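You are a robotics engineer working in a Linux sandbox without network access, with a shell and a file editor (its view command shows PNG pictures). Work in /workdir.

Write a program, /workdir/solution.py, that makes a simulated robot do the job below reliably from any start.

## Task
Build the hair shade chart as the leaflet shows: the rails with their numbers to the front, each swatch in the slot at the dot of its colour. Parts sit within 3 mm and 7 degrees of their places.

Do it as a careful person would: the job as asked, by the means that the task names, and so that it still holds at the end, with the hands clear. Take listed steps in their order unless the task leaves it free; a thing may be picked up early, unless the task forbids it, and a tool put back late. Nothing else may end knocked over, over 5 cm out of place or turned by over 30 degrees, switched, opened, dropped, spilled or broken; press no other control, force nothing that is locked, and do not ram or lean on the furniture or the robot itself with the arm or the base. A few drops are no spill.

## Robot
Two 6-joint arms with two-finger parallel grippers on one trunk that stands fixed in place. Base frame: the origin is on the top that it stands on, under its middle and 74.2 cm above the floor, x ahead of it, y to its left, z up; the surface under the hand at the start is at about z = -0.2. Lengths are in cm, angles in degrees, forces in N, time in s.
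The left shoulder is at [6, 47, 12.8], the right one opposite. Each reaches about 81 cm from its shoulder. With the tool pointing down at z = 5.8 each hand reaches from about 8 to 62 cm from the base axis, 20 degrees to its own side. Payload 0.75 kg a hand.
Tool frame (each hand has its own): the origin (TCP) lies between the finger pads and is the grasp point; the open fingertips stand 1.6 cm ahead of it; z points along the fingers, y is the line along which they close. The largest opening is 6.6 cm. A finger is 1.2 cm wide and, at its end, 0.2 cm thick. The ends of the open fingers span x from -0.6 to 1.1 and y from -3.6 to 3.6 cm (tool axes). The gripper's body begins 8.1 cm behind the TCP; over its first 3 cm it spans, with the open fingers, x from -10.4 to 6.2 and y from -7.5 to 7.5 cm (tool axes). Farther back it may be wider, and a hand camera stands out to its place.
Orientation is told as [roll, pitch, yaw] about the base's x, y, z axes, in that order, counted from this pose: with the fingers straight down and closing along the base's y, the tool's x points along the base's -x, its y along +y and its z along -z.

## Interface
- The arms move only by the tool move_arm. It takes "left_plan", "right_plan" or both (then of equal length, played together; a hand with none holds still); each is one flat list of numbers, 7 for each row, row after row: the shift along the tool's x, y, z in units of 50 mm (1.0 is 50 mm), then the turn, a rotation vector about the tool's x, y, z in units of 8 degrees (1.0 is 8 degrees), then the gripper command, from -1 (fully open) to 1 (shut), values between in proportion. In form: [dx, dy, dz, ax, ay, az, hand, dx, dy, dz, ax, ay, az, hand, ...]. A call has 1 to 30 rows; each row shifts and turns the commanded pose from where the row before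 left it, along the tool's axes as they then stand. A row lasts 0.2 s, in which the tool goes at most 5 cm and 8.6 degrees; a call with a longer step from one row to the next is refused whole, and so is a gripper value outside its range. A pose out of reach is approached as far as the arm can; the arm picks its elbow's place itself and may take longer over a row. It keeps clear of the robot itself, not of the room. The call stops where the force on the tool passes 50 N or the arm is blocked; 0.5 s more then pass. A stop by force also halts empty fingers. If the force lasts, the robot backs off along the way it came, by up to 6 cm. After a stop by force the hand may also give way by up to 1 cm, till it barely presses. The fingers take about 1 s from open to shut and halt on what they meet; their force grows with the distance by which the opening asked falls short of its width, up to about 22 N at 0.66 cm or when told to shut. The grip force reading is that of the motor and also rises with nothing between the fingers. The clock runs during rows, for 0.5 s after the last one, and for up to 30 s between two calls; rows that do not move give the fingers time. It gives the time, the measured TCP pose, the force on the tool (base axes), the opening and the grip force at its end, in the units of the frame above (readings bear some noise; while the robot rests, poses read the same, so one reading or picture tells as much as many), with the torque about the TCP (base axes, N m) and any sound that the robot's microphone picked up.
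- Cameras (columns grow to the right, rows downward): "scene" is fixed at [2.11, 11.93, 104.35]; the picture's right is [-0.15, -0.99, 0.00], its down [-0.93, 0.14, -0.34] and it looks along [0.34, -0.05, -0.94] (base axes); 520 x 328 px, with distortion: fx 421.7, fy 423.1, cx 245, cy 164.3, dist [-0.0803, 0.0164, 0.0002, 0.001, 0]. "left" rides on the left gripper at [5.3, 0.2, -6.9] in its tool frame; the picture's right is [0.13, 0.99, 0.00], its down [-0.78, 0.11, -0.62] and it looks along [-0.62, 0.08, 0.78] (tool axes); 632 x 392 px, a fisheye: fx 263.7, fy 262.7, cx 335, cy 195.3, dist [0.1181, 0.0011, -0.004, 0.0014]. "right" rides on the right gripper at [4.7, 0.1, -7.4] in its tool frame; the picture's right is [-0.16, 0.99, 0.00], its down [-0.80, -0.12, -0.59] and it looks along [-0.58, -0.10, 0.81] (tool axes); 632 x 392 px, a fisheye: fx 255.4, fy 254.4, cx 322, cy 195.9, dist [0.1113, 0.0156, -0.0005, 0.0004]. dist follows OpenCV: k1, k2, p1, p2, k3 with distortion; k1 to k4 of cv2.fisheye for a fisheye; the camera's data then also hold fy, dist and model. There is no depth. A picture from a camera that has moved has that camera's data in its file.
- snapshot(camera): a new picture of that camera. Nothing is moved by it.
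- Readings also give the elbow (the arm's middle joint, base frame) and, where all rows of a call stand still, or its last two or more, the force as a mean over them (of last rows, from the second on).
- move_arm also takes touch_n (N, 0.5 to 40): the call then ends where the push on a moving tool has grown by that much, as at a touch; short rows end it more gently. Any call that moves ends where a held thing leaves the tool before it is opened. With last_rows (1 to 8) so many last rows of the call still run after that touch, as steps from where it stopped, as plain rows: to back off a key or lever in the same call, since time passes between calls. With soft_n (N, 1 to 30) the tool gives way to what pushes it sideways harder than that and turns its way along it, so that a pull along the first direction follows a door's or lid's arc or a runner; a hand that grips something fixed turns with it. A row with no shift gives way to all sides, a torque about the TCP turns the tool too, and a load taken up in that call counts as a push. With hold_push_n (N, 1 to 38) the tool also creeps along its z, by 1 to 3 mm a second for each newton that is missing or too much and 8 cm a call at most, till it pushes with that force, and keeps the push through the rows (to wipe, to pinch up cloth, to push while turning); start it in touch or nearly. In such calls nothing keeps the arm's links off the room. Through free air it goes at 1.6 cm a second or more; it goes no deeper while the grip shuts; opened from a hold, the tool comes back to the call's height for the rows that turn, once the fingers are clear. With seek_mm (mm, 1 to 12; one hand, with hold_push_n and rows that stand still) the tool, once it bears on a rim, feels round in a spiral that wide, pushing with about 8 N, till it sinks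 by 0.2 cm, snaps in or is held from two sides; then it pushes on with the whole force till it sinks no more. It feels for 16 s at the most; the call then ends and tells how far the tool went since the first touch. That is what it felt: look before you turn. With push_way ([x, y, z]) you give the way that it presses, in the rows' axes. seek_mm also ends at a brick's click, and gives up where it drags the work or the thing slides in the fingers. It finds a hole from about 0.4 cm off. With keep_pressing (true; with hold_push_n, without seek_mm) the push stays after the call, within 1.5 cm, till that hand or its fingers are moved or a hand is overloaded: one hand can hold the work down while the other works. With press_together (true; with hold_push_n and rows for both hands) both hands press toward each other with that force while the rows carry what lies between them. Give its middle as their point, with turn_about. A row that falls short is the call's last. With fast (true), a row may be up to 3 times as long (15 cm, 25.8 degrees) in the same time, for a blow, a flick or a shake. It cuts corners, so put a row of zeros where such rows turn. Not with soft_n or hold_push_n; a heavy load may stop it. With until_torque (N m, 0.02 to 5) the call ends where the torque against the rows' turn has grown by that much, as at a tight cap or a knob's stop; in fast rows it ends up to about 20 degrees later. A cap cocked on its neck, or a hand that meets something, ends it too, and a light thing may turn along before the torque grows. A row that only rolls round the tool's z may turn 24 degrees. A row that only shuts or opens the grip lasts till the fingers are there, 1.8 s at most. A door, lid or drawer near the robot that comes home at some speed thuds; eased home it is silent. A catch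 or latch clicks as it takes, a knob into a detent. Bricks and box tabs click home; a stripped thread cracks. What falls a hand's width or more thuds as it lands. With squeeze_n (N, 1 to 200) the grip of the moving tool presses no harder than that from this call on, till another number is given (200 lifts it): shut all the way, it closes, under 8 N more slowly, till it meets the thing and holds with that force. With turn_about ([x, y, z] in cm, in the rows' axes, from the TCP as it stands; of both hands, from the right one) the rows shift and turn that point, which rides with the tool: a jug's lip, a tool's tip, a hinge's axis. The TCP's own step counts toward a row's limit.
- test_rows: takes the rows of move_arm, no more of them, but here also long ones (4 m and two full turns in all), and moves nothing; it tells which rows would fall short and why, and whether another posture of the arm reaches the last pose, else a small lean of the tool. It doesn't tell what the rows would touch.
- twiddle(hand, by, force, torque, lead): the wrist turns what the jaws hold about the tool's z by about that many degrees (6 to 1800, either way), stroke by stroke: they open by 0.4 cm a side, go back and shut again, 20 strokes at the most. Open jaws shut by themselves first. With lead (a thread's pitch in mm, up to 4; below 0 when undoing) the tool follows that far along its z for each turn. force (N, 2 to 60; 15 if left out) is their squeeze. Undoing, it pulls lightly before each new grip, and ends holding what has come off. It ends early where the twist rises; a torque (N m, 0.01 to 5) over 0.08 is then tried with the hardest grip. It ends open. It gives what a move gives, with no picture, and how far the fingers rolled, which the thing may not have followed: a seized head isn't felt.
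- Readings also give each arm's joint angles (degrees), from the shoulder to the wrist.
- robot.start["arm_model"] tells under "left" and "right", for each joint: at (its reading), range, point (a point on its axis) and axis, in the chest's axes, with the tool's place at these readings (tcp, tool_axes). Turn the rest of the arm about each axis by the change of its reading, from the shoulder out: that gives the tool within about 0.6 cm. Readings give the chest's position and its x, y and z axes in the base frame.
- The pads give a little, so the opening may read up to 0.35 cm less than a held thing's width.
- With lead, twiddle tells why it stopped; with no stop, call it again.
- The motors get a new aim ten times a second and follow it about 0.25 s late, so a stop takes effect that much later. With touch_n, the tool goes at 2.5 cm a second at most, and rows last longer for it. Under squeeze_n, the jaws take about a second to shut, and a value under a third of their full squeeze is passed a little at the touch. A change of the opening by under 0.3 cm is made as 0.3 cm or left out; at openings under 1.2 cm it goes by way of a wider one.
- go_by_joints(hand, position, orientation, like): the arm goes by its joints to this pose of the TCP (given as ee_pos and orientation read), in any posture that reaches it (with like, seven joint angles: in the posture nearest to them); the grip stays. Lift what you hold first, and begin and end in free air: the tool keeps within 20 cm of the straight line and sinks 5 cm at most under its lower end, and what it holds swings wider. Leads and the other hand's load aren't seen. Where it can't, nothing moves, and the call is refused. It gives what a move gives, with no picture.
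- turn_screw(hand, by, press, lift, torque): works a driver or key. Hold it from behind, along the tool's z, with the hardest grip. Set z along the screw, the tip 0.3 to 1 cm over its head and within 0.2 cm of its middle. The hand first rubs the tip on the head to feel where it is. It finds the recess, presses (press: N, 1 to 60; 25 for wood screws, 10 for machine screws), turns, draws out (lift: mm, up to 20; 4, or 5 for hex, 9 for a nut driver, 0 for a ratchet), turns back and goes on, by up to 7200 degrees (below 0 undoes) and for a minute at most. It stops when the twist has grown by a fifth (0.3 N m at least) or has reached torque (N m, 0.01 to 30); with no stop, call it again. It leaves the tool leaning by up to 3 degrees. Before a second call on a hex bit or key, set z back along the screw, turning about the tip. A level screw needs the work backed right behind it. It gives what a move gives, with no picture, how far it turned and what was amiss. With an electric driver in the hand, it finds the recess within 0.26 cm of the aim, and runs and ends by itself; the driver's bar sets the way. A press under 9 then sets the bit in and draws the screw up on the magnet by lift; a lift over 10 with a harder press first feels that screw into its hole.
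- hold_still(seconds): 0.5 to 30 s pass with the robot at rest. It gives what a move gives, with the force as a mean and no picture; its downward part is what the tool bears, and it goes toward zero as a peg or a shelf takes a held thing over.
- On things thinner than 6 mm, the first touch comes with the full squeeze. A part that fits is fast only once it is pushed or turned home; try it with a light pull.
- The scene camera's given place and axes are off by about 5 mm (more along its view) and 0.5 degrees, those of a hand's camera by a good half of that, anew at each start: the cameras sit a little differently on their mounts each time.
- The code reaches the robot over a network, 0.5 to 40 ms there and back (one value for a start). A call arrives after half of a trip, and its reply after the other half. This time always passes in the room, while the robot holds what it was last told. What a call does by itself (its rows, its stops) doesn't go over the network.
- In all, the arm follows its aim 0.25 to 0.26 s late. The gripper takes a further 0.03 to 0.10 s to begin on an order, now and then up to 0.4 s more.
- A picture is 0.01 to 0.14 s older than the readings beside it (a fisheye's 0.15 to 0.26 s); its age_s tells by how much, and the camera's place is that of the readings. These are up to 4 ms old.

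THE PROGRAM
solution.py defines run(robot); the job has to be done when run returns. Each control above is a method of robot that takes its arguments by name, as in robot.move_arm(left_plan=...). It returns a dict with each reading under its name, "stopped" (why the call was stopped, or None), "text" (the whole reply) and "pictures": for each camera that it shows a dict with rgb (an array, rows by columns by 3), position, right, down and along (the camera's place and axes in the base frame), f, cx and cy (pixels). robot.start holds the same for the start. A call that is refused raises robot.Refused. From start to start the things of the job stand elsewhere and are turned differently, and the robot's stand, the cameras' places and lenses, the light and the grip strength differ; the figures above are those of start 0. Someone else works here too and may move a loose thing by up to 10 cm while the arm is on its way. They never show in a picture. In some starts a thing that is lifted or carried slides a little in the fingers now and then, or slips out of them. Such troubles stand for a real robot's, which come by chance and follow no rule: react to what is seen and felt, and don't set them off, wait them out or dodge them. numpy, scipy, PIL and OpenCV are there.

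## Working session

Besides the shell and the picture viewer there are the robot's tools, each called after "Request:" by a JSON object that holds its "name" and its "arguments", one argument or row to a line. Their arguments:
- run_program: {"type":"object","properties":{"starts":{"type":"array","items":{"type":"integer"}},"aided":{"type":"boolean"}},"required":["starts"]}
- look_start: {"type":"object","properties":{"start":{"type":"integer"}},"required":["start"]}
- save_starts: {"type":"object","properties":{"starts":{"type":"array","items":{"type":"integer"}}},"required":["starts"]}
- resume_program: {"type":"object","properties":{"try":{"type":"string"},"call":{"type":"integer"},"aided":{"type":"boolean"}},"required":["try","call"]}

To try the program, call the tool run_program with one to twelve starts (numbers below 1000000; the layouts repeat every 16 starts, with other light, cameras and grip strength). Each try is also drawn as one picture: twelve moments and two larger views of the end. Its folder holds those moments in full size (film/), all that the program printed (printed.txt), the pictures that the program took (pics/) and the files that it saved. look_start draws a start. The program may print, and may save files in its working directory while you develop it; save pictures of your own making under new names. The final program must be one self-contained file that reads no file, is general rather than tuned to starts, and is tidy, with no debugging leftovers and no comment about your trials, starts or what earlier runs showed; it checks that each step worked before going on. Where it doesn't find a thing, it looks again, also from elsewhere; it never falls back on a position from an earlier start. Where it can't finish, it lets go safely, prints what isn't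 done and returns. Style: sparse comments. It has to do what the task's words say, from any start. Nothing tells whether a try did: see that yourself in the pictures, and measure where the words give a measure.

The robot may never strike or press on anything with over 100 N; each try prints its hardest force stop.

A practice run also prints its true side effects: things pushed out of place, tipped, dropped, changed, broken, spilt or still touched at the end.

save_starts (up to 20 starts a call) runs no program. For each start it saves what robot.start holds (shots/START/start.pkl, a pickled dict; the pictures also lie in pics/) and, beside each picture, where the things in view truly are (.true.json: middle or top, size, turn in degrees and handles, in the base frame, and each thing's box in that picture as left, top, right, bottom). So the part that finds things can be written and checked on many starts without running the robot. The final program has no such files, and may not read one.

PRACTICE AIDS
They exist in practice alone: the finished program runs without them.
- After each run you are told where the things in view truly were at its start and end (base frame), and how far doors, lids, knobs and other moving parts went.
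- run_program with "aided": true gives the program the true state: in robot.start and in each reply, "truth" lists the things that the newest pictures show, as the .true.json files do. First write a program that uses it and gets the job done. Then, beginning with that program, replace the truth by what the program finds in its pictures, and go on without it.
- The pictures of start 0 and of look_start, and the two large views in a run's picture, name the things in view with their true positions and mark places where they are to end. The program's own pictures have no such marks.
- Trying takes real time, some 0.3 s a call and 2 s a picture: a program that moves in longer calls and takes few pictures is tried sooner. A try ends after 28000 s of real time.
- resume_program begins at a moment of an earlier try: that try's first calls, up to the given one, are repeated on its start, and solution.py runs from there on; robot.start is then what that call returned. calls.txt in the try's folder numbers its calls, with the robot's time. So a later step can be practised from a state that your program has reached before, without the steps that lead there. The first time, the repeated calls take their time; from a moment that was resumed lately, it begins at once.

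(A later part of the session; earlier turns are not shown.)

```bash
cd /workdir && cat src/10_geometry.py src/20_shapes.py src/30_vision.py
```

```text
"""Builds the hair shade chart: the header sign, the three rails, then the swatches from the back row to the front.

The arms' readings are too coarse for the fits, so the hand cameras match edge models of all the parts, and one
Kalman filter keeps the parts' poses together with the errors of the arms. Lengths are in cm.
"""
import time
from contextlib import suppress
from itertools import combinations, product

import cv2
import numpy as np
from scipy.ndimage import gaussian_filter1d
from scipy.optimize import linear_sum_assignment
from scipy.spatial import ConvexHull
from scipy.spatial.transform import Rotation

DEG = np.pi / 180
EX, EY, EZ = np.eye(3)
RANDOM = np.random.default_rng(0)


class Setback(Exception):
    """A step did not work."""


# ---------------------------------------------------------------- poses

def pose(R=None, p=(0, 0, 0)):
    T = np.eye(4)
    T[:3, 3] = p
    if R is not None:
        T[:3, :3] = R
    return T


def shift(p):
    return pose(None, p)


def turn(axis, degrees):
    return pose(cv2.Rodrigues(axis * degrees * DEG)[0])


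def about_y(a):
    return np.array([[np.cos(a), 0, np.sin(a)], [0, 1, 0], [-np.sin(a), 0, np.cos(a)]])


def about_z(a):
    return np.array([[np.cos(a), -np.sin(a), 0], [np.sin(a), np.cos(a), 0], [0, 0, 1]])


def inv(T):
    return pose(T[:3, :3].T, -T[:3, :3].T @ T[:3, 3])


def apply(T, P):
    return np.asarray(P, float) @ T[:3, :3].T + T[:3, 3]


def scaled(T, factor):
    return pose(T[:3, :3], T[:3, 3] * factor)


def from_twist(x):
    return pose(cv2.Rodrigues(x[3:])[0], x[:3])


def to_twist(T):
    return np.r_[T[:3, 3], Rotation.from_matrix(T[:3, :3]).as_rotvec()]


def adjoint(T):
    R, A = T[:3, :3], np.zeros((6, 6))
    A[:3, :3] = A[3:, 3:] = R
    A[:3, 3:] = np.cross(T[:3, 3], R.T).T
    return A


def unit(v):
    return v / (np.linalg.norm(v, axis=-1, keepdims=True) + 1e-12)


def yaw_of(T):
    return np.arctan2(-T[0, 1], T[1, 1]) / DEG


def tilt_of(T):
    return np.arccos(np.clip(T[2, 2], -1, 1)) / DEG


def spread(xy, z, tilt, yaw):
    return np.array([xy, xy, z, tilt * DEG, tilt * DEG, yaw * DEG])


# ---------------------------------------------------------------- the kit at its nominal size, and the hand
# Chart frame: origin on the mat under the stand's middle dot, x to the back, y to the left.

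STEP_PITCH, STEP_TOPS = 5.02, (1.32, 3.34, 5.35)
GROOVE, GROOVE_DEPTH = np.array([8.6, 0, 6.86]), 1.66
PEG_Y, PEG_HEIGHT = 11.53, 1.23
RAIL_HALF, RAIL_HEIGHT = 1.887, 1.7
SLOTS = np.array([[0.41, 4.408 * j, RAIL_HEIGHT] for j in (2, 1, 0, -1, -2)])
POCKETS = np.array([(x, 4.82 * j - 28.67, 0) for x in (-8.21, 0.31, 8.84) for j in range(-2, 3)])
SLOT_HALF, SLOT_DEPTH, DOT_X = 0.638, 1.22, -1.09
SIGN_HALF, SIGN_HEIGHT = 0.24, 10.72
FOOT_HALF, FOOT_HEIGHT = np.array([0.587, 0.878]), 2.98
TUFT = np.array([[3.0, 0.8], [4.0, 1.06], [5.1, 1.25], [6.1, 1.28], [7.0, 1.03]])
TIP = np.array([0.37, 0, 1.57])
DOWN = np.diag([-1.0, 1, -1, 1])


class Shape:
    """Edge samples and convex solids of a thing. An edge's side is 1 if the face is the brighter, -1 if the darker."""

    def __init__(self):
        self.rows, self.solids, self.frames = np.zeros((0, 18)), [], []

    def edge(self, P, tangent, inward, face, side, slack, beyond=(0, 0, 0)):
        columns = [P, tangent, inward, face, beyond, (side, slack, len(self.rows))]
        self.rows = np.vstack([self.rows, np.hstack([np.broadcast_to(c, (len(P), 3)) for c in columns])])

    def line(self, a, b, inward, face, side, slack, beyond=(0, 0, 0)):
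        a, b = np.array(a, float), np.array(b, float)
        n = int(np.ceil(3 + np.linalg.norm(b - a) / 0.7))
        self.edge(np.linspace(a, b, n + 2)[1:-1], (b - a) / n, inward, face, side, slack, beyond)

    def oval(self, centre, rx, ry, side, slack, n=12):
        a = (np.arange(n) + 0.5) * 2 * np.pi / n
        out = np.c_[rx * np.cos(a), ry * np.sin(a), 0 * a]
        tangent = np.c_[-rx * np.sin(a), ry * np.cos(a), 0 * a] * 2 * np.pi / n
        self.edge(centre + out, tangent, -unit(out), EZ, side, slack)

    def opening(self, centre, hx, hy, slack):
        for out, along in ((hx * EX, hy * EY), (-hx * EX, hy * EY), (hy * EY, hx * EX), (-hy * EY, hx * EX)):
            self.line(centre + out - along, centre + out + along, -unit(out), EZ, -1, slack)

    def solid(self, corners, pitch=0.5):
        """Keeps a convex solid as its planes and as points along its edges."""
        corners = np.array(corners, float)
        planes = ConvexHull(corners).equations
        planes = planes[np.unique(planes.round(4), axis=0, return_index=True)[1]]
        on = np.abs(corners @ planes[:, :3].T + planes[:, 3]) < 1e-6
        self.solids.append(planes)
        self.frames.append(np.vstack([corners] + [
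            np.linspace(corners[i], corners[j], int(np.linalg.norm(corners[i] - corners[j]) / pitch) + 2)[1:-1]
            for i, j in combinations(range(len(corners)), 2) if (on[i] & on[j]).sum() > 1]))

    def block(self, lo, hi):
        self.solid(list(product(*zip(lo, hi))))

    def outline(self, lo, hi, slack, top=0, walls=0, creases=False):
        """The outline of a box; with creases, the whole rim of its top counts too."""
        mid, half = np.add(lo, hi) / 2, np.subtract(hi, lo) / 2
        faces = [s * e for e in (EX, EY, EZ) for s in (1, -1)]
        for face, other in product(faces, faces):
            side = top if face[2] > 0 else walls
            if face @ other == 0 and side is not None:
                at, along = mid + half * (face + other), half * np.cross(face, other)
                self.line(at - along, at + along, -other, face, side, slack,
                          (0, 0, 0) if creases and face[2] > 0 else other)

    def box(self, lo, hi, *style):
        self.block(lo, hi)
        self.outline(lo, hi, *style)


def stand_shape():
    s, half = Shape(), 12.895
    xs, zs = (-7.455, -2.477, 2.534, 7.545, 9.66), (*STEP_TOPS, GROOVE[2])
    for i, z in enumerate(zs):
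        s.block((xs[i], -half, 0), (xs[i + 1], half, z))
        for y in (half, -half):
            out = np.sign(y) * EY
            s.line((xs[i], y, z), (xs[i + 1], y, z), -out, EZ, -1, 0.04, out)
            s.line((xs[i], y, z), (xs[i], y, zs[i - 1] if i else 0), -out, -EX, -1, 0.04, out)
            s.line((xs[i], y, 0), (xs[i + 1], y, 0), EZ, out, -1, 0.06, -EZ)
    for i, z in enumerate(STEP_TOPS):
        x = (i - 1) * STEP_PITCH
        s.oval(np.array([x, 0, z]), 0.79, 0.79, 1, 0.01, 16)
        for y in (PEG_Y, -PEG_Y):
            s.oval(np.array([x, y, z + PEG_HEIGHT]), 0.345, 0.345, 1, 0.03, 8)
            s.block((x - 0.3, y - 0.3, z), (x + 0.3, y + 0.3, z + PEG_HEIGHT + 0.25))
    s.line((xs[0], -half, 0), (xs[0], half, 0), EZ, -EX, -1, 0.06, -EZ)
    s.line((xs[0], -half, zs[0]), (xs[0], half, zs[0]), EX, EZ, -1, 0.04, -EX)
    s.line((xs[4], -half, zs[3]), (xs[4], half, zs[3]), -EX, EZ, -1, 0.04, EX)
    s.opening(GROOVE, 0.32, 10.1, 0.02)
    return s


def bench_shape():
    """The racks, the sign's holder, the room that the leaflet takes and the mat."""
    s = Shape()
    for x in (-8.2, 0.31, 8.83):
        s.box((x - 1.395, -40.47, 0), (x + 1.395, -16.89, 0.96), 0.05, -1, -1)
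    s.box((10.85, 18.08, 0), (13.82, 40.06, 2.23), 0.06, -1, -1)
    s.solid([(x + 0.33 * z, y, z) for x, y, z in product((17, 19), (-30, 20), (0, 36))], 4)
    s.outline((-14.1, -42.9, -0.3), (15.66, 42.9, 0), 0.15, 0, None, True)
    return s


def rail_shape():
    s = Shape()
    s.box((-RAIL_HALF, -12.65, 0), (RAIL_HALF, 12.65, RAIL_HEIGHT), 0.02, 1, None, True)
    for slot in SLOTS:
        s.opening(slot, SLOT_HALF, 0.936, 0.01)
        s.oval(np.r_[DOT_X, slot[1], RAIL_HEIGHT + 0.06], 0.595, 0.595, 0, 0.01)
    for y in (PEG_Y, -PEG_Y):
        s.oval(np.array([0, y, RAIL_HEIGHT]), 0.41, 0.41, -1, 0.01)
    return s


def sign_shape():
    s = Shape()
    s.box((-SIGN_HALF, -10, 0), (SIGN_HALF, 10, SIGN_HEIGHT), 0.02, 1, 0, True)
    for x in (SIGN_HALF, -SIGN_HALF):
        s.line((x, -10, 7.47), (x, 10, 7.47), EZ, np.sign(x) * EX, -1, 0.02)
    return s


def tuft_surface(a, z):
    """Points and normals on the tuft, by angle and height."""
    r, slope = np.interp(z, *TUFT.T), np.interp(z + 0.2, *TUFT.T) / 0.4 - np.interp(z - 0.2, *TUFT.T) / 0.4
    return (np.stack(np.broadcast_arrays(0.53 * r * np.cos(a), r * np.sin(a), z), -1),
            unit(np.stack(np.broadcast_arrays(np.cos(a) / 0.53, np.sin(a), -slope), -1)))


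def swatch_shape():
    s, heights, facet = Shape(), np.linspace(3.4, 6.8, 7), np.pi / 12
    s.box((*-FOOT_HALF, 0), (*FOOT_HALF, FOOT_HEIGHT), 0.015)
    s.oval(7.03 * EZ, 0.358, 0.69, 1, 0.03)
    for a, way in product(np.arange(24) * facet, (0.5, -0.5)):
        P, out = tuft_surface(a, heights)
        s.edge(P, 4 * (tuft_surface(a, heights + 0.1)[0] - P), -out, tuft_surface(a + way * facet, heights)[1], 0, 0.06,
               tuft_surface(a - way * facet, heights)[1])
    s.solid(np.vstack([tuft_surface(np.arange(8) * np.pi / 4, z)[0] for z in (3.2, 5.5, 6.95)]), 1.3)
    return s


def finger_shape(gap, scale):
    """Both fingers in the tool frame, with the outline of their ends."""
    s = Shape()
    for sign in (1, -1):
        def at(points):
            return (np.array(points) + [0, gap / 2, 0]) * [1, sign, 1] * scale
        near, far, far_root, outer, outer_root = at([(0.88, -0.02, 1.57), (-0.13, -0.02, 1.57), (-1.38, 0.33, -1.92),
                                                     (0.88, 0.1, 1.57), (1.37, 1.36, -1.08)])
        s.line(near, far, sign * EY, EX - EZ, -1, 0.01)
        s.line(far, far_root, sign * EY, EX - EZ, -1, 0.01)
        s.line(outer, outer_root, -EX, EX - EZ, -1, 0.03)
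        sections = [list(product(*spans)) for spans in (
            ((-0.15, 0.9), (-0.02, 0.2), [1.6]), ((-2.0, 2.3), (0.42, 2.5), [-3.5]),
            ((-2.4, 3.2), (0.55, 2.7), [-5.2]), ((-2.0, 2.6), (0.6, 2.7), [-8.1]))]
        for lower, upper in zip(sections, sections[1:]):
            s.solid(at(lower + upper))
    return s


def body_shape(camera, scale):
    """The rest of the hand: slide, camera, bracket and wrist."""
    s = Shape()
    for lo, hi in (((-2.0, -7.5, -11.2), (2.6, 7.5, -7.3)), (camera + (-2.5, -1.2, -2.5), camera + (1.4, 1.2, 0.2)),
                   ((-10.6, -2.4, -14.5), (-2.0, 2.4, -10.2)), ((-4, -4, -24), (4, 4, -11.2))):
        s.block(np.multiply(lo, scale), np.multiply(hi, scale))
    return s


BENCH, STAND, RAIL, SIGN, SWATCH = bench_shape(), stand_shape(), rail_shape(), sign_shape(), swatch_shape()


# ---------------------------------------------------------------- pictures

BINS = 16


class View:
    """One picture of a hand camera."""

    def __init__(self, picture):
        self.rgb = np.asarray(picture['rgb'], np.float32)
        self.focal = np.array([picture['f'], picture.get('fy', picture['f'])])
        self.centre = np.array([picture['cx'], picture['cy']])
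        self.dist = np.asarray(picture['dist'], float)
        axes = np.array([picture['right'], picture['down'], picture['along']]).T
        self.read = pose(Rotation.from_matrix(axes).as_matrix(), picture['position'])
        self.size = np.array(self.rgb.shape[1::-1])
        self.free = cv2.circle(np.zeros(self.rgb.shape[:2], np.uint8), tuple(map(int, self.centre)),
                               int(0.49 * self.size[0]) - 4, 1, -1)
        self.free[:4] = self.free[-4:] = self.free[:, :4] = self.free[:, -4:] = 0
        self.camera = self.beside_fingers = self._chamfer = None
        self.screens, self.fresh = [], True

    def mask_fingers(self, shape, T):
        free = self.free.copy()
        for frame in shape.frames:
            hull = cv2.convexHull(self.project(apply(T, frame)).astype(np.int32))
            cv2.polylines(cv2.fillConvexPoly(free, hull, 0), [hull], True, 0, 8)
        self.beside_fingers = free > 0

    def project(self, P):
        r = np.hypot(P[..., 0], P[..., 1]) + 1e-9
        t = np.arctan2(r, P[..., 2])
        t2, k = t * t, self.dist
        bent = t * (1 + t2 * (k[0] + t2 * (k[1] + t2 * (k[2] + t2 * k[3]))))
        return P[..., :2] * (bent / r)[..., None] * self.focal + self.centre

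    def pixel(self, uv):
        at = np.clip(np.rint(uv).astype(int), 0, self.size - 1)
        return at[..., 1], at[..., 0]

    def contains(self, uv):
        return self.free[self.pixel(uv)] > 0

    def pick(self, image, uv):
        flat = uv.reshape(len(uv), -1, 2).astype(np.float32)
        out = cv2.remap(image, flat[..., 0], flat[..., 1], cv2.INTER_LINEAR, borderMode=cv2.BORDER_REPLICATE)
        return out.reshape(*uv.shape[:-1], 3)

    def chamfer(self, uv, normal, side):
        """Distance in pixels to the nearest edge of the picture that runs the same way."""
        if self._chamfer is None:
            smooth = cv2.GaussianBlur(np.sqrt(self.rgb + 8) * 22, (0, 0), 0.9)
            gx, gy = cv2.Sobel(smooth, cv2.CV_32F, 1, 0), cv2.Sobel(smooth, cv2.CV_32F, 0, 1)
            best = (gx * gx + gy * gy).argmax(2)[..., None]
            gx, gy = (np.take_along_axis(g, best, 2)[..., 0] for g in (gx, gy))
            edges = cv2.Canny(gx.astype(np.int16), gy.astype(np.int16), 22, 40, L2gradient=True) > 0
            angle = np.arctan2(gy, gx)
            maps = np.array([cv2.distanceTransform(
                (~(edges & (np.cos(angle - k * 2 * np.pi / BINS) > 0.92))).astype(np.uint8), cv2.DIST_L2, 3)
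                for k in range(BINS)])
            maps = np.rint(np.minimum(maps, 85) * 3).astype(np.uint8)
            self._chamfer = np.concatenate([maps, np.minimum(maps, np.roll(maps, BINS // 2, 0))])
        angle = np.arctan2(normal[..., 1], normal[..., 0]) + np.pi * (side < 0)
        k = np.rint(angle * BINS / (2 * np.pi)).astype(int) % BINS + BINS * (side == 0)
        return self._chamfer[(k, *self.pixel(uv))] / 3

    def edge_offsets(self, uv, normal, side, reach):
        """How far along each normal the edge lies (pixels, told in linear light), and how distinct it is (0 to 1)."""
        steps = np.arange(-np.ceil(reach) - 3.5, np.ceil(reach) + 3.6, 0.5)
        along = normal[:, ::-1] * [1, -1]
        profile = self.pick(self.rgb, uv[:, None, None] + steps[:, None, None] * normal[:, None, None]
                            + np.array([-1.3, 0, 1.3])[:, None] * along[:, None, None]).mean(2)
        slope, linear = (2 * gaussian_filter1d(p, 1.4, axis=1, order=1) for p in (profile, profile ** 2.2))
        strength = np.sqrt((slope ** 2).mean(2))
        strength *= side[:, None] * slope.mean(2) > -0.3 * strength
        peak = (strength >= np.roll(strength, 1, 1)) & (strength > np.roll(strength, -1, 1)) & (np.abs(steps) <= reach)
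        i, k = np.arange(len(uv)), (np.sqrt(strength) * np.exp(-0.7 * (steps / reach) ** 2) * peak).argmax(1)
        a, b, c = (np.log((linear[i, k + d] ** 2).sum(1) + 1) for d in (-2, 0, 2))
        offset = steps[k] + np.clip(0.5 * (a - c) / np.minimum(a - 2 * b + c, -0.2), -0.8, 0.8)
        return offset, np.clip((strength[i, k] - 2) / 6, 0, 1) * peak[i, k]


def hidden(points, eye, planes):
    """Which points a convex solid hides from the eye."""
    start = points @ planes[:, :3].T + planes[:, 3] + 0.02
    end = planes[:, :3] @ eye + planes[:, 3] + 0.02
    with np.errstate(divide='ignore', invalid='ignore'):
        t = start / (start - end)
    enter = np.where(start > 0, np.where(end > 0, 2, t), 0).max(1)
    leave = np.where((start <= 0) & (end > 0), t, 1).min(1)
    return enter < leave


def unhidden(points, eye, screens):
    ok = np.ones(len(points), bool)
    for shape, T in screens:
        local, lens = apply(inv(T), points), apply(inv(T), eye)
        for planes in shape.solids:
            ok &= ~hidden(local, lens, planes)
    return ok


def facing(rows, eyes):
    """Which edge samples show from each eye: marks on a face that is turned to it, and outlines."""
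    P, face, beyond = rows[:, 0:3], rows[:, 9:12], rows[:, 12:15]
    least = 0.1 * np.linalg.norm(eyes, axis=-1, keepdims=True) * ~beyond.any(1)
    return (eyes @ face.T - (P * face).sum(1) > least) & (eyes @ beyond.T <= (P * beyond).sum(1))


class Edges:
    """The edge samples of a thing that a picture should show."""

    def __init__(self, view, rows):
        self.view, self.P, self.tangent, self.inward = view, rows[:, 0:3], rows[:, 3:6], rows[:, 6:9]
        self.side, self.slack, self.group = rows[:, 15], rows[:, 16], rows[:, 17].astype(int)

    def project(self, placed):
        view = self.view
        T = inv(view.camera) @ placed
        P = apply(T, self.P)
        self.uv = view.project(P)
        D = np.stack([(view.project(P + 1e-4 * e) - self.uv) * 1e4 for e in np.eye(3)], 2)
        tangent = np.einsum('nij,nj->ni', D, self.tangent @ T[:3, :3].T)
        self.normal = across(tangent, np.einsum('nij,nj->ni', D, self.inward @ T[:3, :3].T))
        self.share = np.minimum(np.linalg.norm(tangent, axis=1) / 4, 1)
        self.zoom = view.focal[0] / np.linalg.norm(P, axis=1)
        D = D @ view.camera[:3, :3].T
        self.flow = np.concatenate([D, np.cross(apply(placed, self.P)[:, None], D)], 2)
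        return self

    def measure(self, reach):
        """Finds the edges nearby and sums up what they tell of a twist of the thing."""
        offset, distinct = self.view.edge_offsets(self.uv, self.normal, self.side, reach)
        self.ok = distinct * np.clip(1 - (offset / (1.2 * reach)) ** 2, 0, 1) ** 2
        weight = self.ok * self.share
        self.found, self.expected = weight.sum(), self.share.sum()
        weight /= 0.4 ** 2 + np.bincount(self.group, weight)[self.group] * ((self.slack * self.zoom) ** 2 + 0.1 ** 2)
        J = np.einsum('ni,nij->nj', self.normal, self.flow)
        self.information, self.pull = J.T @ (J * weight[:, None]), J.T @ (weight * offset)
        return self


def across(tangent, inward):
    normal = unit(tangent[:, ::-1] * [1, -1])
    return normal * np.sign((normal * inward).sum(1))[:, None]


def visible_edges(view, placed, screens):
    """For each shape and pose, its edges in the picture, or None."""
    eye, kept = view.camera[:3, 3], []
    for shape, T in placed:
        rows = shape.rows[facing(shape.rows, apply(inv(T), eye))]
        kept.append(rows[view.contains(view.project(apply(inv(view.camera) @ T, rows[:, :3])))])
    ok = unhidden(np.vstack([apply(T, rows[:, :3]) for (_, T), rows in zip(placed, kept)]), eye,
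                  placed + screens + view.screens)
    return [Edges(view, rows[k]).project(T) if k.sum() > 3 else None
            for (_, T), rows, k in zip(placed, kept, np.split(ok, np.cumsum([len(rows) for rows in kept])))]


def lock_on(edges, covariance):
    """The likely twist that lays these edges best on those of their picture."""
    if not edges:
        return np.zeros(6)
    uv, normal, side, flow, share = (np.concatenate([getattr(e, name) for e in edges])
                                     for name in ('uv', 'normal', 'side', 'flow', 'share'))
    k = RANDOM.permutation(len(uv))[:300]
    values, vectors = np.linalg.eigh(covariance)
    modes = vectors * np.sqrt(np.maximum(values, 1e-12))
    _, sizes, order = np.linalg.svd((flow[k] @ modes).reshape(-1, 6) / np.sqrt(len(k)), full_matrices=False)
    modes = modes @ order.T
    flow, best, pixels = (flow[k] @ modes).reshape(-1, 6), np.zeros((1, 6)), sizes[0]
    while pixels > (1 if best.any() else 2.2):
        z = np.vstack([best, RANDOM.choice(best, 1200) + RANDOM.normal(size=(1200, 6)) * np.minimum(1, pixels / sizes)])
        d = edges[0].view.chamfer(uv[k] + (z @ flow.T).reshape(len(z), -1, 2), normal[k], side[k])
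        merit = (1 / (1 + (d / max(2, 0.4 * pixels)) ** 2)) @ share[k] / share[k].sum() - 0.003 * (z ** 2).sum(1)
        best, pixels = z[np.argsort(-merit)[:12]], 0.6 * pixels
    return modes @ best[0]


def colours_at(view, points, screens):
    uv = view.project(apply(inv(view.camera), points))
    ok = view.beside_fingers[view.pixel(uv)] & unhidden(points, view.camera[:3, 3], screens + view.screens)
    return view.rgb[view.pixel(uv[ok])]
```

Request:
{"name": "run_program", "arguments": {
  "starts": [140,141,142,143,144,145,146,147],
  "aided": true
}}

```text
start 140: the program ran to its end; ended at 957 s after 443 calls; force stops 0; side effects: none; picture: runs/024_start140/film.png
truly, at the start (base frame, cm): header sign middle [39.4, 27.9, 5.5], turned 100.0 degrees; natural shade rail middle [25.2, 25.5, 1.2], turned 100.0 degrees; hair swatch middle [44.7, -22.5, 3.7], turned -87.0 degrees; hair swatch middle [30.2, -34.4, 3.7], turned -80.0 degrees; hair swatch middle [41.6, -18.0, 3.7], turned 85.0 degrees; hair swatch middle [28.7, -25.3, 3.7], turned -80.0 degrees; hair swatch middle [47.1, -36.1, 3.7], turned 100.0 degrees; warm shade rail middle [30.9, 27.5, 1.2], turned 102.0 degrees; hair swatch middle [37.5, -28.4, 3.7], turned -80.0 degrees; hair swatch middle [35.9, -19.4, 3.7], turned 96.0 degrees; hair swatch middle [29.4, -29.8, 3.7], turned -80.0 degrees; hair swatch middle [31.0, -38.9, 3.7], turned -80.0 degrees; hair swatch middle [38.3, -33.0, 3.7], turned -80.0 degrees; cool shade rail middle [18.6, 24.3, 1.2], turned -80.0 degrees; hair swatch middle [43.4, -27.6, 3.7], turned -67.0 degrees; hair swatch middle [27.9, -20.8, 3.7], turned -80.0 degrees
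truly, at the end (base frame, cm): header sign middle [40.6, -0.1, 10.5], turned 100.0 degrees; natural shade rail middle [27.8, -2.3, 2.5], turned -80.0 degrees; hair swatch middle [26.7, 6.0, 5.5], turned -80.0 degrees; hair swatch middle [27.5, 1.9, 5.5], turned -80.0 degrees; hair swatch middle [28.2, -2.3, 5.5], turned 100.0 degrees; hair swatch middle [28.9, -6.4, 5.5], turned -80.0 degrees; hair swatch middle [29.6, -10.6, 5.5], turned 100.0 degrees; warm shade rail middle [32.4, -1.4, 4.4], turned -80.0 degrees; hair swatch middle [31.4, 6.9, 7.4], turned -80.0 degrees; hair swatch middle [32.1, 2.8, 7.4], turned 100.0 degrees; hair swatch middle [32.8, -1.4, 7.4], turned -80.0 degrees; hair swatch middle [33.5, -5.5, 7.4], turned -80.0 degrees; hair swatch middle [34.3, -9.7, 7.4], turned -80.0 degrees; cool shade rail middle [37.2, -0.6, 6.3], turned -80.0 degrees; hair swatch middle [36.2, 7.7, 9.4], turned -80.0 degrees; hair swatch middle [36.9, 3.6, 9.4], turned -80.0 degrees
The chart is complete.

start 141: the program ran to its end; ended at 1092 s after 508 calls; force stops 0; side effects: none; picture: runs/024_start141/film.png
truly, at the start (base frame, cm): header sign middle [44.3, 32.2, 5.1], turned 96.0 degrees; natural shade rail middle [37.5, 32.4, 0.8], turned 89.0 degrees; hair swatch middle [37.8, -14.6, 3.3], turned -84.0 degrees; hair swatch middle [31.2, -29.1, 3.3], turned -84.0 degrees; hair swatch middle [43.7, -14.5, 3.3], turned 106.0 degrees; hair swatch middle [30.2, -20.0, 3.3], turned -84.0 degrees; hair swatch middle [39.3, -28.2, 3.3], turned -81.0 degrees; warm shade rail middle [29.8, 32.9, 0.8], turned 102.0 degrees; hair swatch middle [37.6, -32.9, 3.3], turned -85.0 degrees; hair swatch middle [44.5, -19.9, 3.3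], turned 93.0 degrees; hair swatch middle [30.7, -24.6, 3.3], turned -84.0 degrees; hair swatch middle [31.7, -33.7, 3.3], turned -84.0 degrees; hair swatch middle [47.3, -27.4, 3.3], turned 96.0 degrees; cool shade rail middle [23.4, 30.0, 0.8], turned -84.0 degrees; hair swatch middle [46.8, -22.8, 3.3], turned 102.0 degrees; hair swatch middle [29.7, -15.4, 3.3], turned -84.0 degrees
truly, at the end (base frame, cm): header sign middle [43.7, 4.2, 10.1], turned 96.0 degrees; natural shade rail middle [30.8, 2.9, 2.1], turned -83.0 degrees; hair swatch middle [30.1, 11.3, 5.2], turned -83.0 degrees; hair swatch middle [30.7, 7.1, 5.2], turned -83.0 degrees; hair swatch middle [31.1, 2.9, 5.2], turned 97.0 degrees; hair swatch middle [31.6, -1.2, 5.2], turned -83.0 degrees; hair swatch middle [32.1, -5.4, 5.2], turned -83.0 degrees; warm shade rail middle [35.5, 3.4, 4.1], turned -84.0 degrees; hair swatch middle [34.9, 11.8, 7.1], turned -84.0 degrees; hair swatch middle [35.4, 7.7, 7.1], turned 96.0 degrees; hair swatch middle [35.9, 3.5, 7.1], turned -84.0 degrees; hair swatch middle [36.4, -0.7, 7.1], turned -84.0 degrees; hair swatch middle [36.8, -4.9, 7.1], turned 96.0 degrees; cool shade rail middle [40.3, 4.0, 6.0], turned -84.0 degrees; hair swatch middle [39.8, 12.4, 9.0], turned 96.0 degrees; hair swatch middle [40.3, 8.1, 9.0], turned -84.0 degrees
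The chart is complete.

start 142: the program ran to its end; ended at 1064 s after 492 calls; force stops 0; side effects: none; picture: runs/024_start142/film.png
truly, at the start (base frame, cm): header sign middle [51.9, 29.8, 5.5], turned 83.0 degrees; natural shade rail middle [45.4, 30.2, 1.2], turned -90.0 degrees; hair swatch middle [42.1, -24.5, 3.7], turned 83.0 degrees; hair swatch middle [25.4, -27.2, 3.7], turned -97.0 degrees; hair swatch middle [40.5, -15.4, 3.7], turned 90.0 degrees; hair swatch middle [26.5, -18.0, 3.7], turned -97.0 degrees; hair swatch middle [38.8, -33.3, 3.7], turned 96.0 degrees; warm shade rail middle [37.7, 30.6, 1.2], turned -97.0 degrees; hair swatch middle [34.0, -23.5, 3.7], turned -100.0 degrees; hair swatch middle [34.5, -19.0, 3.7], turned 80.0 degrees; hair swatch middle [25.9, -22.6, 3.7], turned -97.0 degrees; hair swatch middle [24.9, -31.7, 3.7], turned -97.0 degrees; hair swatch middle [35.1, -14.4, 3.7], turned 83.0 degrees; cool shade rail middle [31.0, 32.3, 1.2], turned -97.0 degrees; hair swatch middle [30.9, -32.6, 3.7], turned -99.0 degrees; hair swatch middle [27.0, -13.5, 3.7], turned -97.0 degrees
truly, at the end (base frame, cm): header sign middle [45.3, 2.7, 10.4], turned 83.0 degrees; natural shade rail middle [32.2, 4.1, 2.5], turned -97.0 degrees; hair swatch middle [33.6, 12.5, 5.5], turned 83.0 degrees; hair swatch middle [33.1, 8.3, 5.5], turned -97.0 degrees; hair swatch middle [32.6, 4.1, 5.5], turned 83.0 degrees; hair swatch middle [32.1, -0.1, 5.5], turned -97.0 degrees; hair swatch middle [31.6, -4.3, 5.5], turned 83.0 degrees; warm shade rail middle [36.9, 3.6, 4.4], turned -97.0 degrees; hair swatch middle [38.2, 11.9, 7.4], turned -97.0 degrees; hair swatch middle [37.8, 7.8, 7.4],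 turned 83.0 degrees; hair swatch middle [37.3, 3.6, 7.4], turned -97.0 degrees; hair swatch middle [36.8, -0.7, 7.4], turned -97.0 degrees; hair swatch middle [36.3, -4.8, 7.4], turned 83.0 degrees; cool shade rail middle [41.6, 3.0, 6.3], turned -97.0 degrees; hair swatch middle [43.0, 11.3, 9.3], turned -97.0 degrees; hair swatch middle [42.5, 7.2, 9.3], turned -97.0 degrees
The chart is complete.

start 143: the program ran to its end; ended at 992 s after 463 calls; force stops 0; side effects: none; picture: runs/024_start143/film.png
truly, at the start (base frame, cm): header sign middle [40.0, 27.7, 6.0], turned 98.0 degrees; natural shade rail middle [33.2, 27.0, 1.6], turned 104.0 degrees; hair swatch middle [44.1, -23.4, 4.2], turned 98.0 degrees; hair swatch middle [29.2, -35.0, 4.2], turned -82.0 degrees; hair swatch middle [45.5, -32.6, 4.2], turned -83.0 degrees; hair swatch middle [27.8, -25.8, 4.2], turned -82.0 degrees; hair swatch middle [36.7, -29.2, 4.2], turned -82.0 degrees; warm shade rail middle [24.5, 27.1, 1.6], turned 98.0 degrees; hair swatch middle [35.9, -38.7, 4.2], turned 107.0 degrees; hair swatch middle [39.4, -33.1, 4.2], turned -70.0 degrees; hair swatch middle [28.5, -30.4, 4.2], turned -82.0 degrees; hair swatch middle [29.9, -39.6, 4.2], turned -82.0 degrees; hair swatch middle [46.2, -37.2, 4.2], turned -78.0 degrees; cool shade rail middle [18.9, 24.6, 1.6], turned -82.0 degrees; hair swatch middle [44.8, -28.0, 4.2], turned 98.0 degrees; hair swatch middle [27.1, -21.2, 4.2], turned -82.0 degrees
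truly, at the end (base frame, cm): header sign middle [40.6, -0.6, 11.0], turned 98.0 degrees; natural shade rail middle [27.5, -2.5, 3.0], turned -81.0 degrees; hair swatch middle [26.6, 6.0, 6.0], turned 99.0 degrees; hair swatch middle [27.3, 1.7, 6.0], turned -81.0 degrees; hair swatch middle [27.9, -2.5, 6.0], turned -81.0 degrees; hair swatch middle [28.6, -6.7, 6.0], turned -81.0 degrees; hair swatch middle [29.2, -10.9, 6.0], turned -81.0 degrees; warm shade rail middle [32.3, -1.9, 4.9], turned -82.0 degrees; hair swatch middle [31.4, 6.6, 8.0], turned 99.0 degrees; hair swatch middle [32.1, 2.4, 8.0], turned -82.0 degrees; hair swatch middle [32.7, -1.9, 8.0], turned -82.0 degrees; hair swatch middle [33.3, -6.1, 8.0], turned -81.0 degrees; hair swatch middle [33.9, -10.3, 8.0], turned -82.0 degrees; cool shade rail middle [37.1, -1.2, 6.9], turned -82.0 degrees; hair swatch middle [36.3, 7.3, 9.9], turned 98.0 degrees; hair swatch middle [36.9, 3.1, 9.9], turned -82.0 degrees
The chart is complete.

start 144: the program ran to its end; ended at 1378 s after 614 calls; force stops 0; side effects: none; picture: runs/024_start144/film.png
truly, at the start (base frame, cm): header sign middle [45.9, 39.4, 5.9], turned 96.0 degrees; natural shade rail middle [38.5, 39.6, 1.4], turned 88.0 degrees; hair swatch middle [37.3, -13.0, 4.1], turned 96.0 degrees; hair swatch middle [29.8, -23.3, 4.1], turned -84.0 degrees; hair swatch middle [38.2, -22.5, 4.1], turned 89.0 degrees; hair swatch middle [28.8, -13.8, 4.1], turned -84.0 degrees; hair swatch middle [38.7, -27.2, 4.1], turned -84.0 degrees; warm shade rail middle [29.1, 39.0, 1.4], turned 96.0 degrees; hair swatch middle [45.7, -12.1, 4.1], turned 96.0 degrees; hair swatch middle [45.2, -7.4, 4.1], turned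 96.0 degrees; hair swatch middle [29.3, -18.5, 4.1], turned -84.0 degrees; hair swatch middle [30.3, -28.0, 4.1], turned -84.0 degrees; hair swatch middle [39.7, -16.6, 4.1], turned 94.0 degrees; cool shade rail middle [22.2, 38.4, 1.4], turned -84.0 degrees; hair swatch middle [46.6, -21.6, 4.1], turned 96.0 degrees; hair swatch middle [28.4, -9.0, 4.1], turned -84.0 degrees
truly, at the end (base frame, cm): header sign middle [43.4, 11.5, 11.1], turned 96.0 degrees; natural shade rail middle [29.6, 10.0, 2.8], turned -84.0 degrees; hair swatch middle [29.2, 18.8, 6.0], turned 96.0 degrees; hair swatch middle [29.6, 14.4, 6.0], turned -85.0 degrees; hair swatch middle [30.0, 10.1, 6.0], turned 96.0 degrees; hair swatch middle [30.4, 5.7, 6.0], turned -85.0 degrees; hair swatch middle [30.9, 1.4, 6.0], turned -84.0 degrees; warm shade rail middle [34.6, 10.6, 4.8], turned -84.0 degrees; hair swatch middle [34.1, 19.4, 8.0], turned 96.0 degrees; hair swatch middle [34.5, 15.0, 8.0], turned 96.0 degrees; hair swatch middle [35.0, 10.6, 8.0], turned -84.0 degrees; hair swatch middle [35.4, 6.3, 8.0], turned -84.0 degrees; hair swatch middle [35.9, 1.9, 8.0], turned 95.0 degrees; cool shade rail middle [39.6, 11.1, 6.8], turned -84.0 degrees; hair swatch middle [39.1, 19.9, 10.0], turned 96.0 degrees; hair swatch middle [39.6, 15.5, 10.0], turned -84.0 degrees
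The chart is complete.

start 145: the program ran to its end; ended at 1259 s after 576 calls; force stops 0; side effects: none; picture: runs/024_start145/film.png
truly, at the start (base frame, cm): header sign middle [43.7, 38.6, 5.3], turned 96.0 degrees; natural shade rail middle [37.5, 38.1, 0.9], turned 106.0 degrees; hair swatch middle [37.5, -18.3, 3.5], turned 96.0 degrees; hair swatch middle [29.7, -23.7, 3.5], turned -84.0 degrees; hair swatch middle [40.5, -25.5, 3.5], turned -110.0 degrees; hair swatch middle [28.8, -14.4, 3.5], turned -84.0 degrees; hair swatch middle [45.2, -12.8, 3.5], turned 96.0 degrees; warm shade rail middle [30.4, 37.5, 0.9], turned 98.0 degrees; hair swatch middle [48.6, -25.6, 3.5], turned 89.0 degrees; hair swatch middle [37.9, -22.9, 3.5], turned -84.0 degrees; hair swatch middle [29.2, -19.0, 3.5], turned -84.0 degrees; hair swatch middle [30.1, -28.3, 3.5], turned -84.0 degrees; hair swatch middle [36.6, -9.0, 3.5], turned 96.0 degrees; cool shade rail middle [22.4, 36.6, 0.9], turned -84.0 degrees; hair swatch middle [46.1, -22.1, 3.5], turned -84.0 degrees; hair swatch middle [28.3, -9.8, 3.5], turned -84.0 degrees
truly, at the end (base frame, cm): header sign middle [42.8, 10.1, 10.3], turned 96.0 degrees; natural shade rail middle [29.6, 9.0, 2.2], turned -84.0 degrees; hair swatch middle [29.2, 17.5, 5.3], turned 96.0 degrees; hair swatch middle [29.6, 13.3, 5.3], turned -84.0 degrees; hair swatch middle [30.0, 9.0, 5.3], turned -84.0 degrees; hair swatch middle [30.4, 4.7, 5.3], turned -85.0 degrees; hair swatch middle [30.9, 0.5, 5.3], turned 96.0 degrees; warm shade rail middle [34.5, 9.3, 4.2], turned -85.0 degrees; hair swatch middle [34.1, 17.9, 7.2], turned 95.0 degrees; hair swatch middle [34.5, 13.6, 7.2],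 turned -85.0 degrees; hair swatch middle [34.9, 9.4, 7.2], turned -85.0 degrees; hair swatch middle [35.3, 5.1, 7.2], turned -85.0 degrees; hair swatch middle [35.6, 0.9, 7.2], turned 95.0 degrees; cool shade rail middle [39.3, 9.8, 6.1], turned -84.0 degrees; hair swatch middle [38.9, 18.4, 9.2], turned -85.0 degrees; hair swatch middle [39.3, 14.1, 9.2], turned -85.0 degrees
The chart is complete.

start 146: the program ran to its end; ended at 1168 s after 540 calls; force stops 0; side effects: none; picture: runs/024_start146/film.png
truly, at the start (base frame, cm): header sign middle [44.4, 34.1, 5.3], turned -83.0 degrees; natural shade rail middle [30.5, 30.5, 0.9], turned 96.0 degrees; hair swatch middle [41.0, -33.5, 3.5], turned 97.0 degrees; hair swatch middle [32.0, -29.8, 3.5], turned -83.0 degrees; hair swatch middle [39.2, -19.3, 3.5], turned -83.0 degrees; hair swatch middle [30.8, -20.4, 3.5], turned -83.0 degrees; hair swatch middle [44.8, -14.1, 3.5], turned 98.0 degrees; warm shade rail middle [36.6, 33.1, 0.9], turned 97.0 degrees; hair swatch middle [38.6, -14.6, 3.5], turned 97.0 degrees; hair swatch middle [38.1, -27.9, 3.5], turned -90.0 degrees; hair swatch middle [31.4, -25.1, 3.5], turned -83.0 degrees; hair swatch middle [32.6, -34.5, 3.5], turned -83.0 degrees; hair swatch middle [47.5, -18.3, 3.5], turned -83.0 degrees; cool shade rail middle [22.8, 31.4, 0.9], turned -83.0 degrees; hair swatch middle [47.2, -33.9, 3.5], turned 87.0 degrees; hair swatch middle [30.2, -15.7, 3.5], turned -83.0 degrees
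truly, at the end (base frame, cm): header sign middle [44.4, 5.1, 10.5], turned -83.0 degrees; natural shade rail middle [31.0, 3.4, 2.2], turned -83.0 degrees; hair swatch middle [30.3, 12.1, 5.4], turned 97.0 degrees; hair swatch middle [30.8, 7.8, 5.4], turned -83.0 degrees; hair swatch middle [31.4, 3.5, 5.4], turned -83.0 degrees; hair swatch middle [32.0, -0.9, 5.4], turned -83.0 degrees; hair swatch middle [32.5, -5.2, 5.4], turned 97.0 degrees; warm shade rail middle [35.9, 4.0, 4.2], turned -83.0 degrees; hair swatch middle [35.2, 12.7, 7.3], turned 97.0 degrees; hair swatch middle [35.8, 8.4, 7.3], turned -84.0 degrees; hair swatch middle [36.2, 4.0, 7.3], turned -83.0 degrees; hair swatch middle [36.8, -0.3, 7.3], turned -83.0 degrees; hair swatch middle [37.4, -4.7, 7.3], turned -83.0 degrees; cool shade rail middle [40.8, 4.6, 6.2], turned -83.0 degrees; hair swatch middle [40.1, 13.3, 9.3], turned 97.0 degrees; hair swatch middle [40.7, 9.0, 9.3], turned -83.0 degrees
The chart is complete.

start 147: the program ran to its end; ended at 1065 s after 497 calls; force stops 0; side effects: none; picture: runs/024_start147/film.png
truly, at the start (base frame, cm): header sign middle [36.7, 26.9, 5.1], turned 102.0 degrees; natural shade rail middle [31.2, 24.8, 0.9], turned 93.0 degrees; hair swatch middle [37.3, -28.6, 3.4], turned 102.0 degrees; hair swatch middle [30.4, -34.7, 3.4], turned -78.0 degrees; hair swatch middle [35.3, -19.8, 3.4], turned 102.0 degrees; hair swatch middle [28.5, -25.9, 3.4], turned -78.0 degrees; hair swatch middle [39.2, -37.5, 3.4], turned 102.0 degrees; warm shade rail middle [22.9, 23.8, 0.9], turned 102.0 degrees; hair swatch middle [44.7, -36.0, 3.4], turned 108.0 degrees; hair swatch middle [44.1, -22.5, 3.4], turned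 -78.0 degrees; hair swatch middle [29.4, -30.3, 3.4], turned -78.0 degrees; hair swatch middle [31.4, -39.2, 3.4], turned -78.0 degrees; hair swatch middle [46.1, -31.3, 3.4], turned -79.0 degrees; cool shade rail middle [16.4, 22.4, 0.9], turned -78.0 degrees; hair swatch middle [36.3, -24.2, 3.4], turned 102.0 degrees; hair swatch middle [27.5, -21.5, 3.4], turned -78.0 degrees
truly, at the end (base frame, cm): header sign middle [39.5, -0.9, 10.0], turned 102.0 degrees; natural shade rail middle [26.7, -3.5, 2.2], turned -78.0 degrees; hair swatch middle [25.4, 4.8, 5.1], turned 102.0 degrees; hair swatch middle [26.3, 0.7, 5.1], turned -79.0 degrees; hair swatch middle [27.1, -3.4, 5.1], turned 101.0 degrees; hair swatch middle [28.0, -7.4, 5.1], turned -78.0 degrees; hair swatch middle [28.8, -11.5, 5.1], turned 102.0 degrees; warm shade rail middle [31.3, -2.5, 4.1], turned -78.0 degrees; hair swatch middle [29.9, 5.7, 7.0], turned 102.0 degrees; hair swatch middle [30.8, 1.7, 7.0], turned -78.0 degrees; hair swatch middle [31.6, -2.4, 7.0], turned -78.0 degrees; hair swatch middle [32.5, -6.4, 7.0], turned -78.0 degrees; hair swatch middle [33.4, -10.5, 7.0], turned -78.0 degrees; cool shade rail middle [35.9, -1.5, 5.9], turned -78.0 degrees; hair swatch middle [34.6, 6.7, 8.9], turned 102.0 degrees; hair swatch middle [35.4, 2.6, 8.9], turned -78.0 degrees
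The chart is complete.
```

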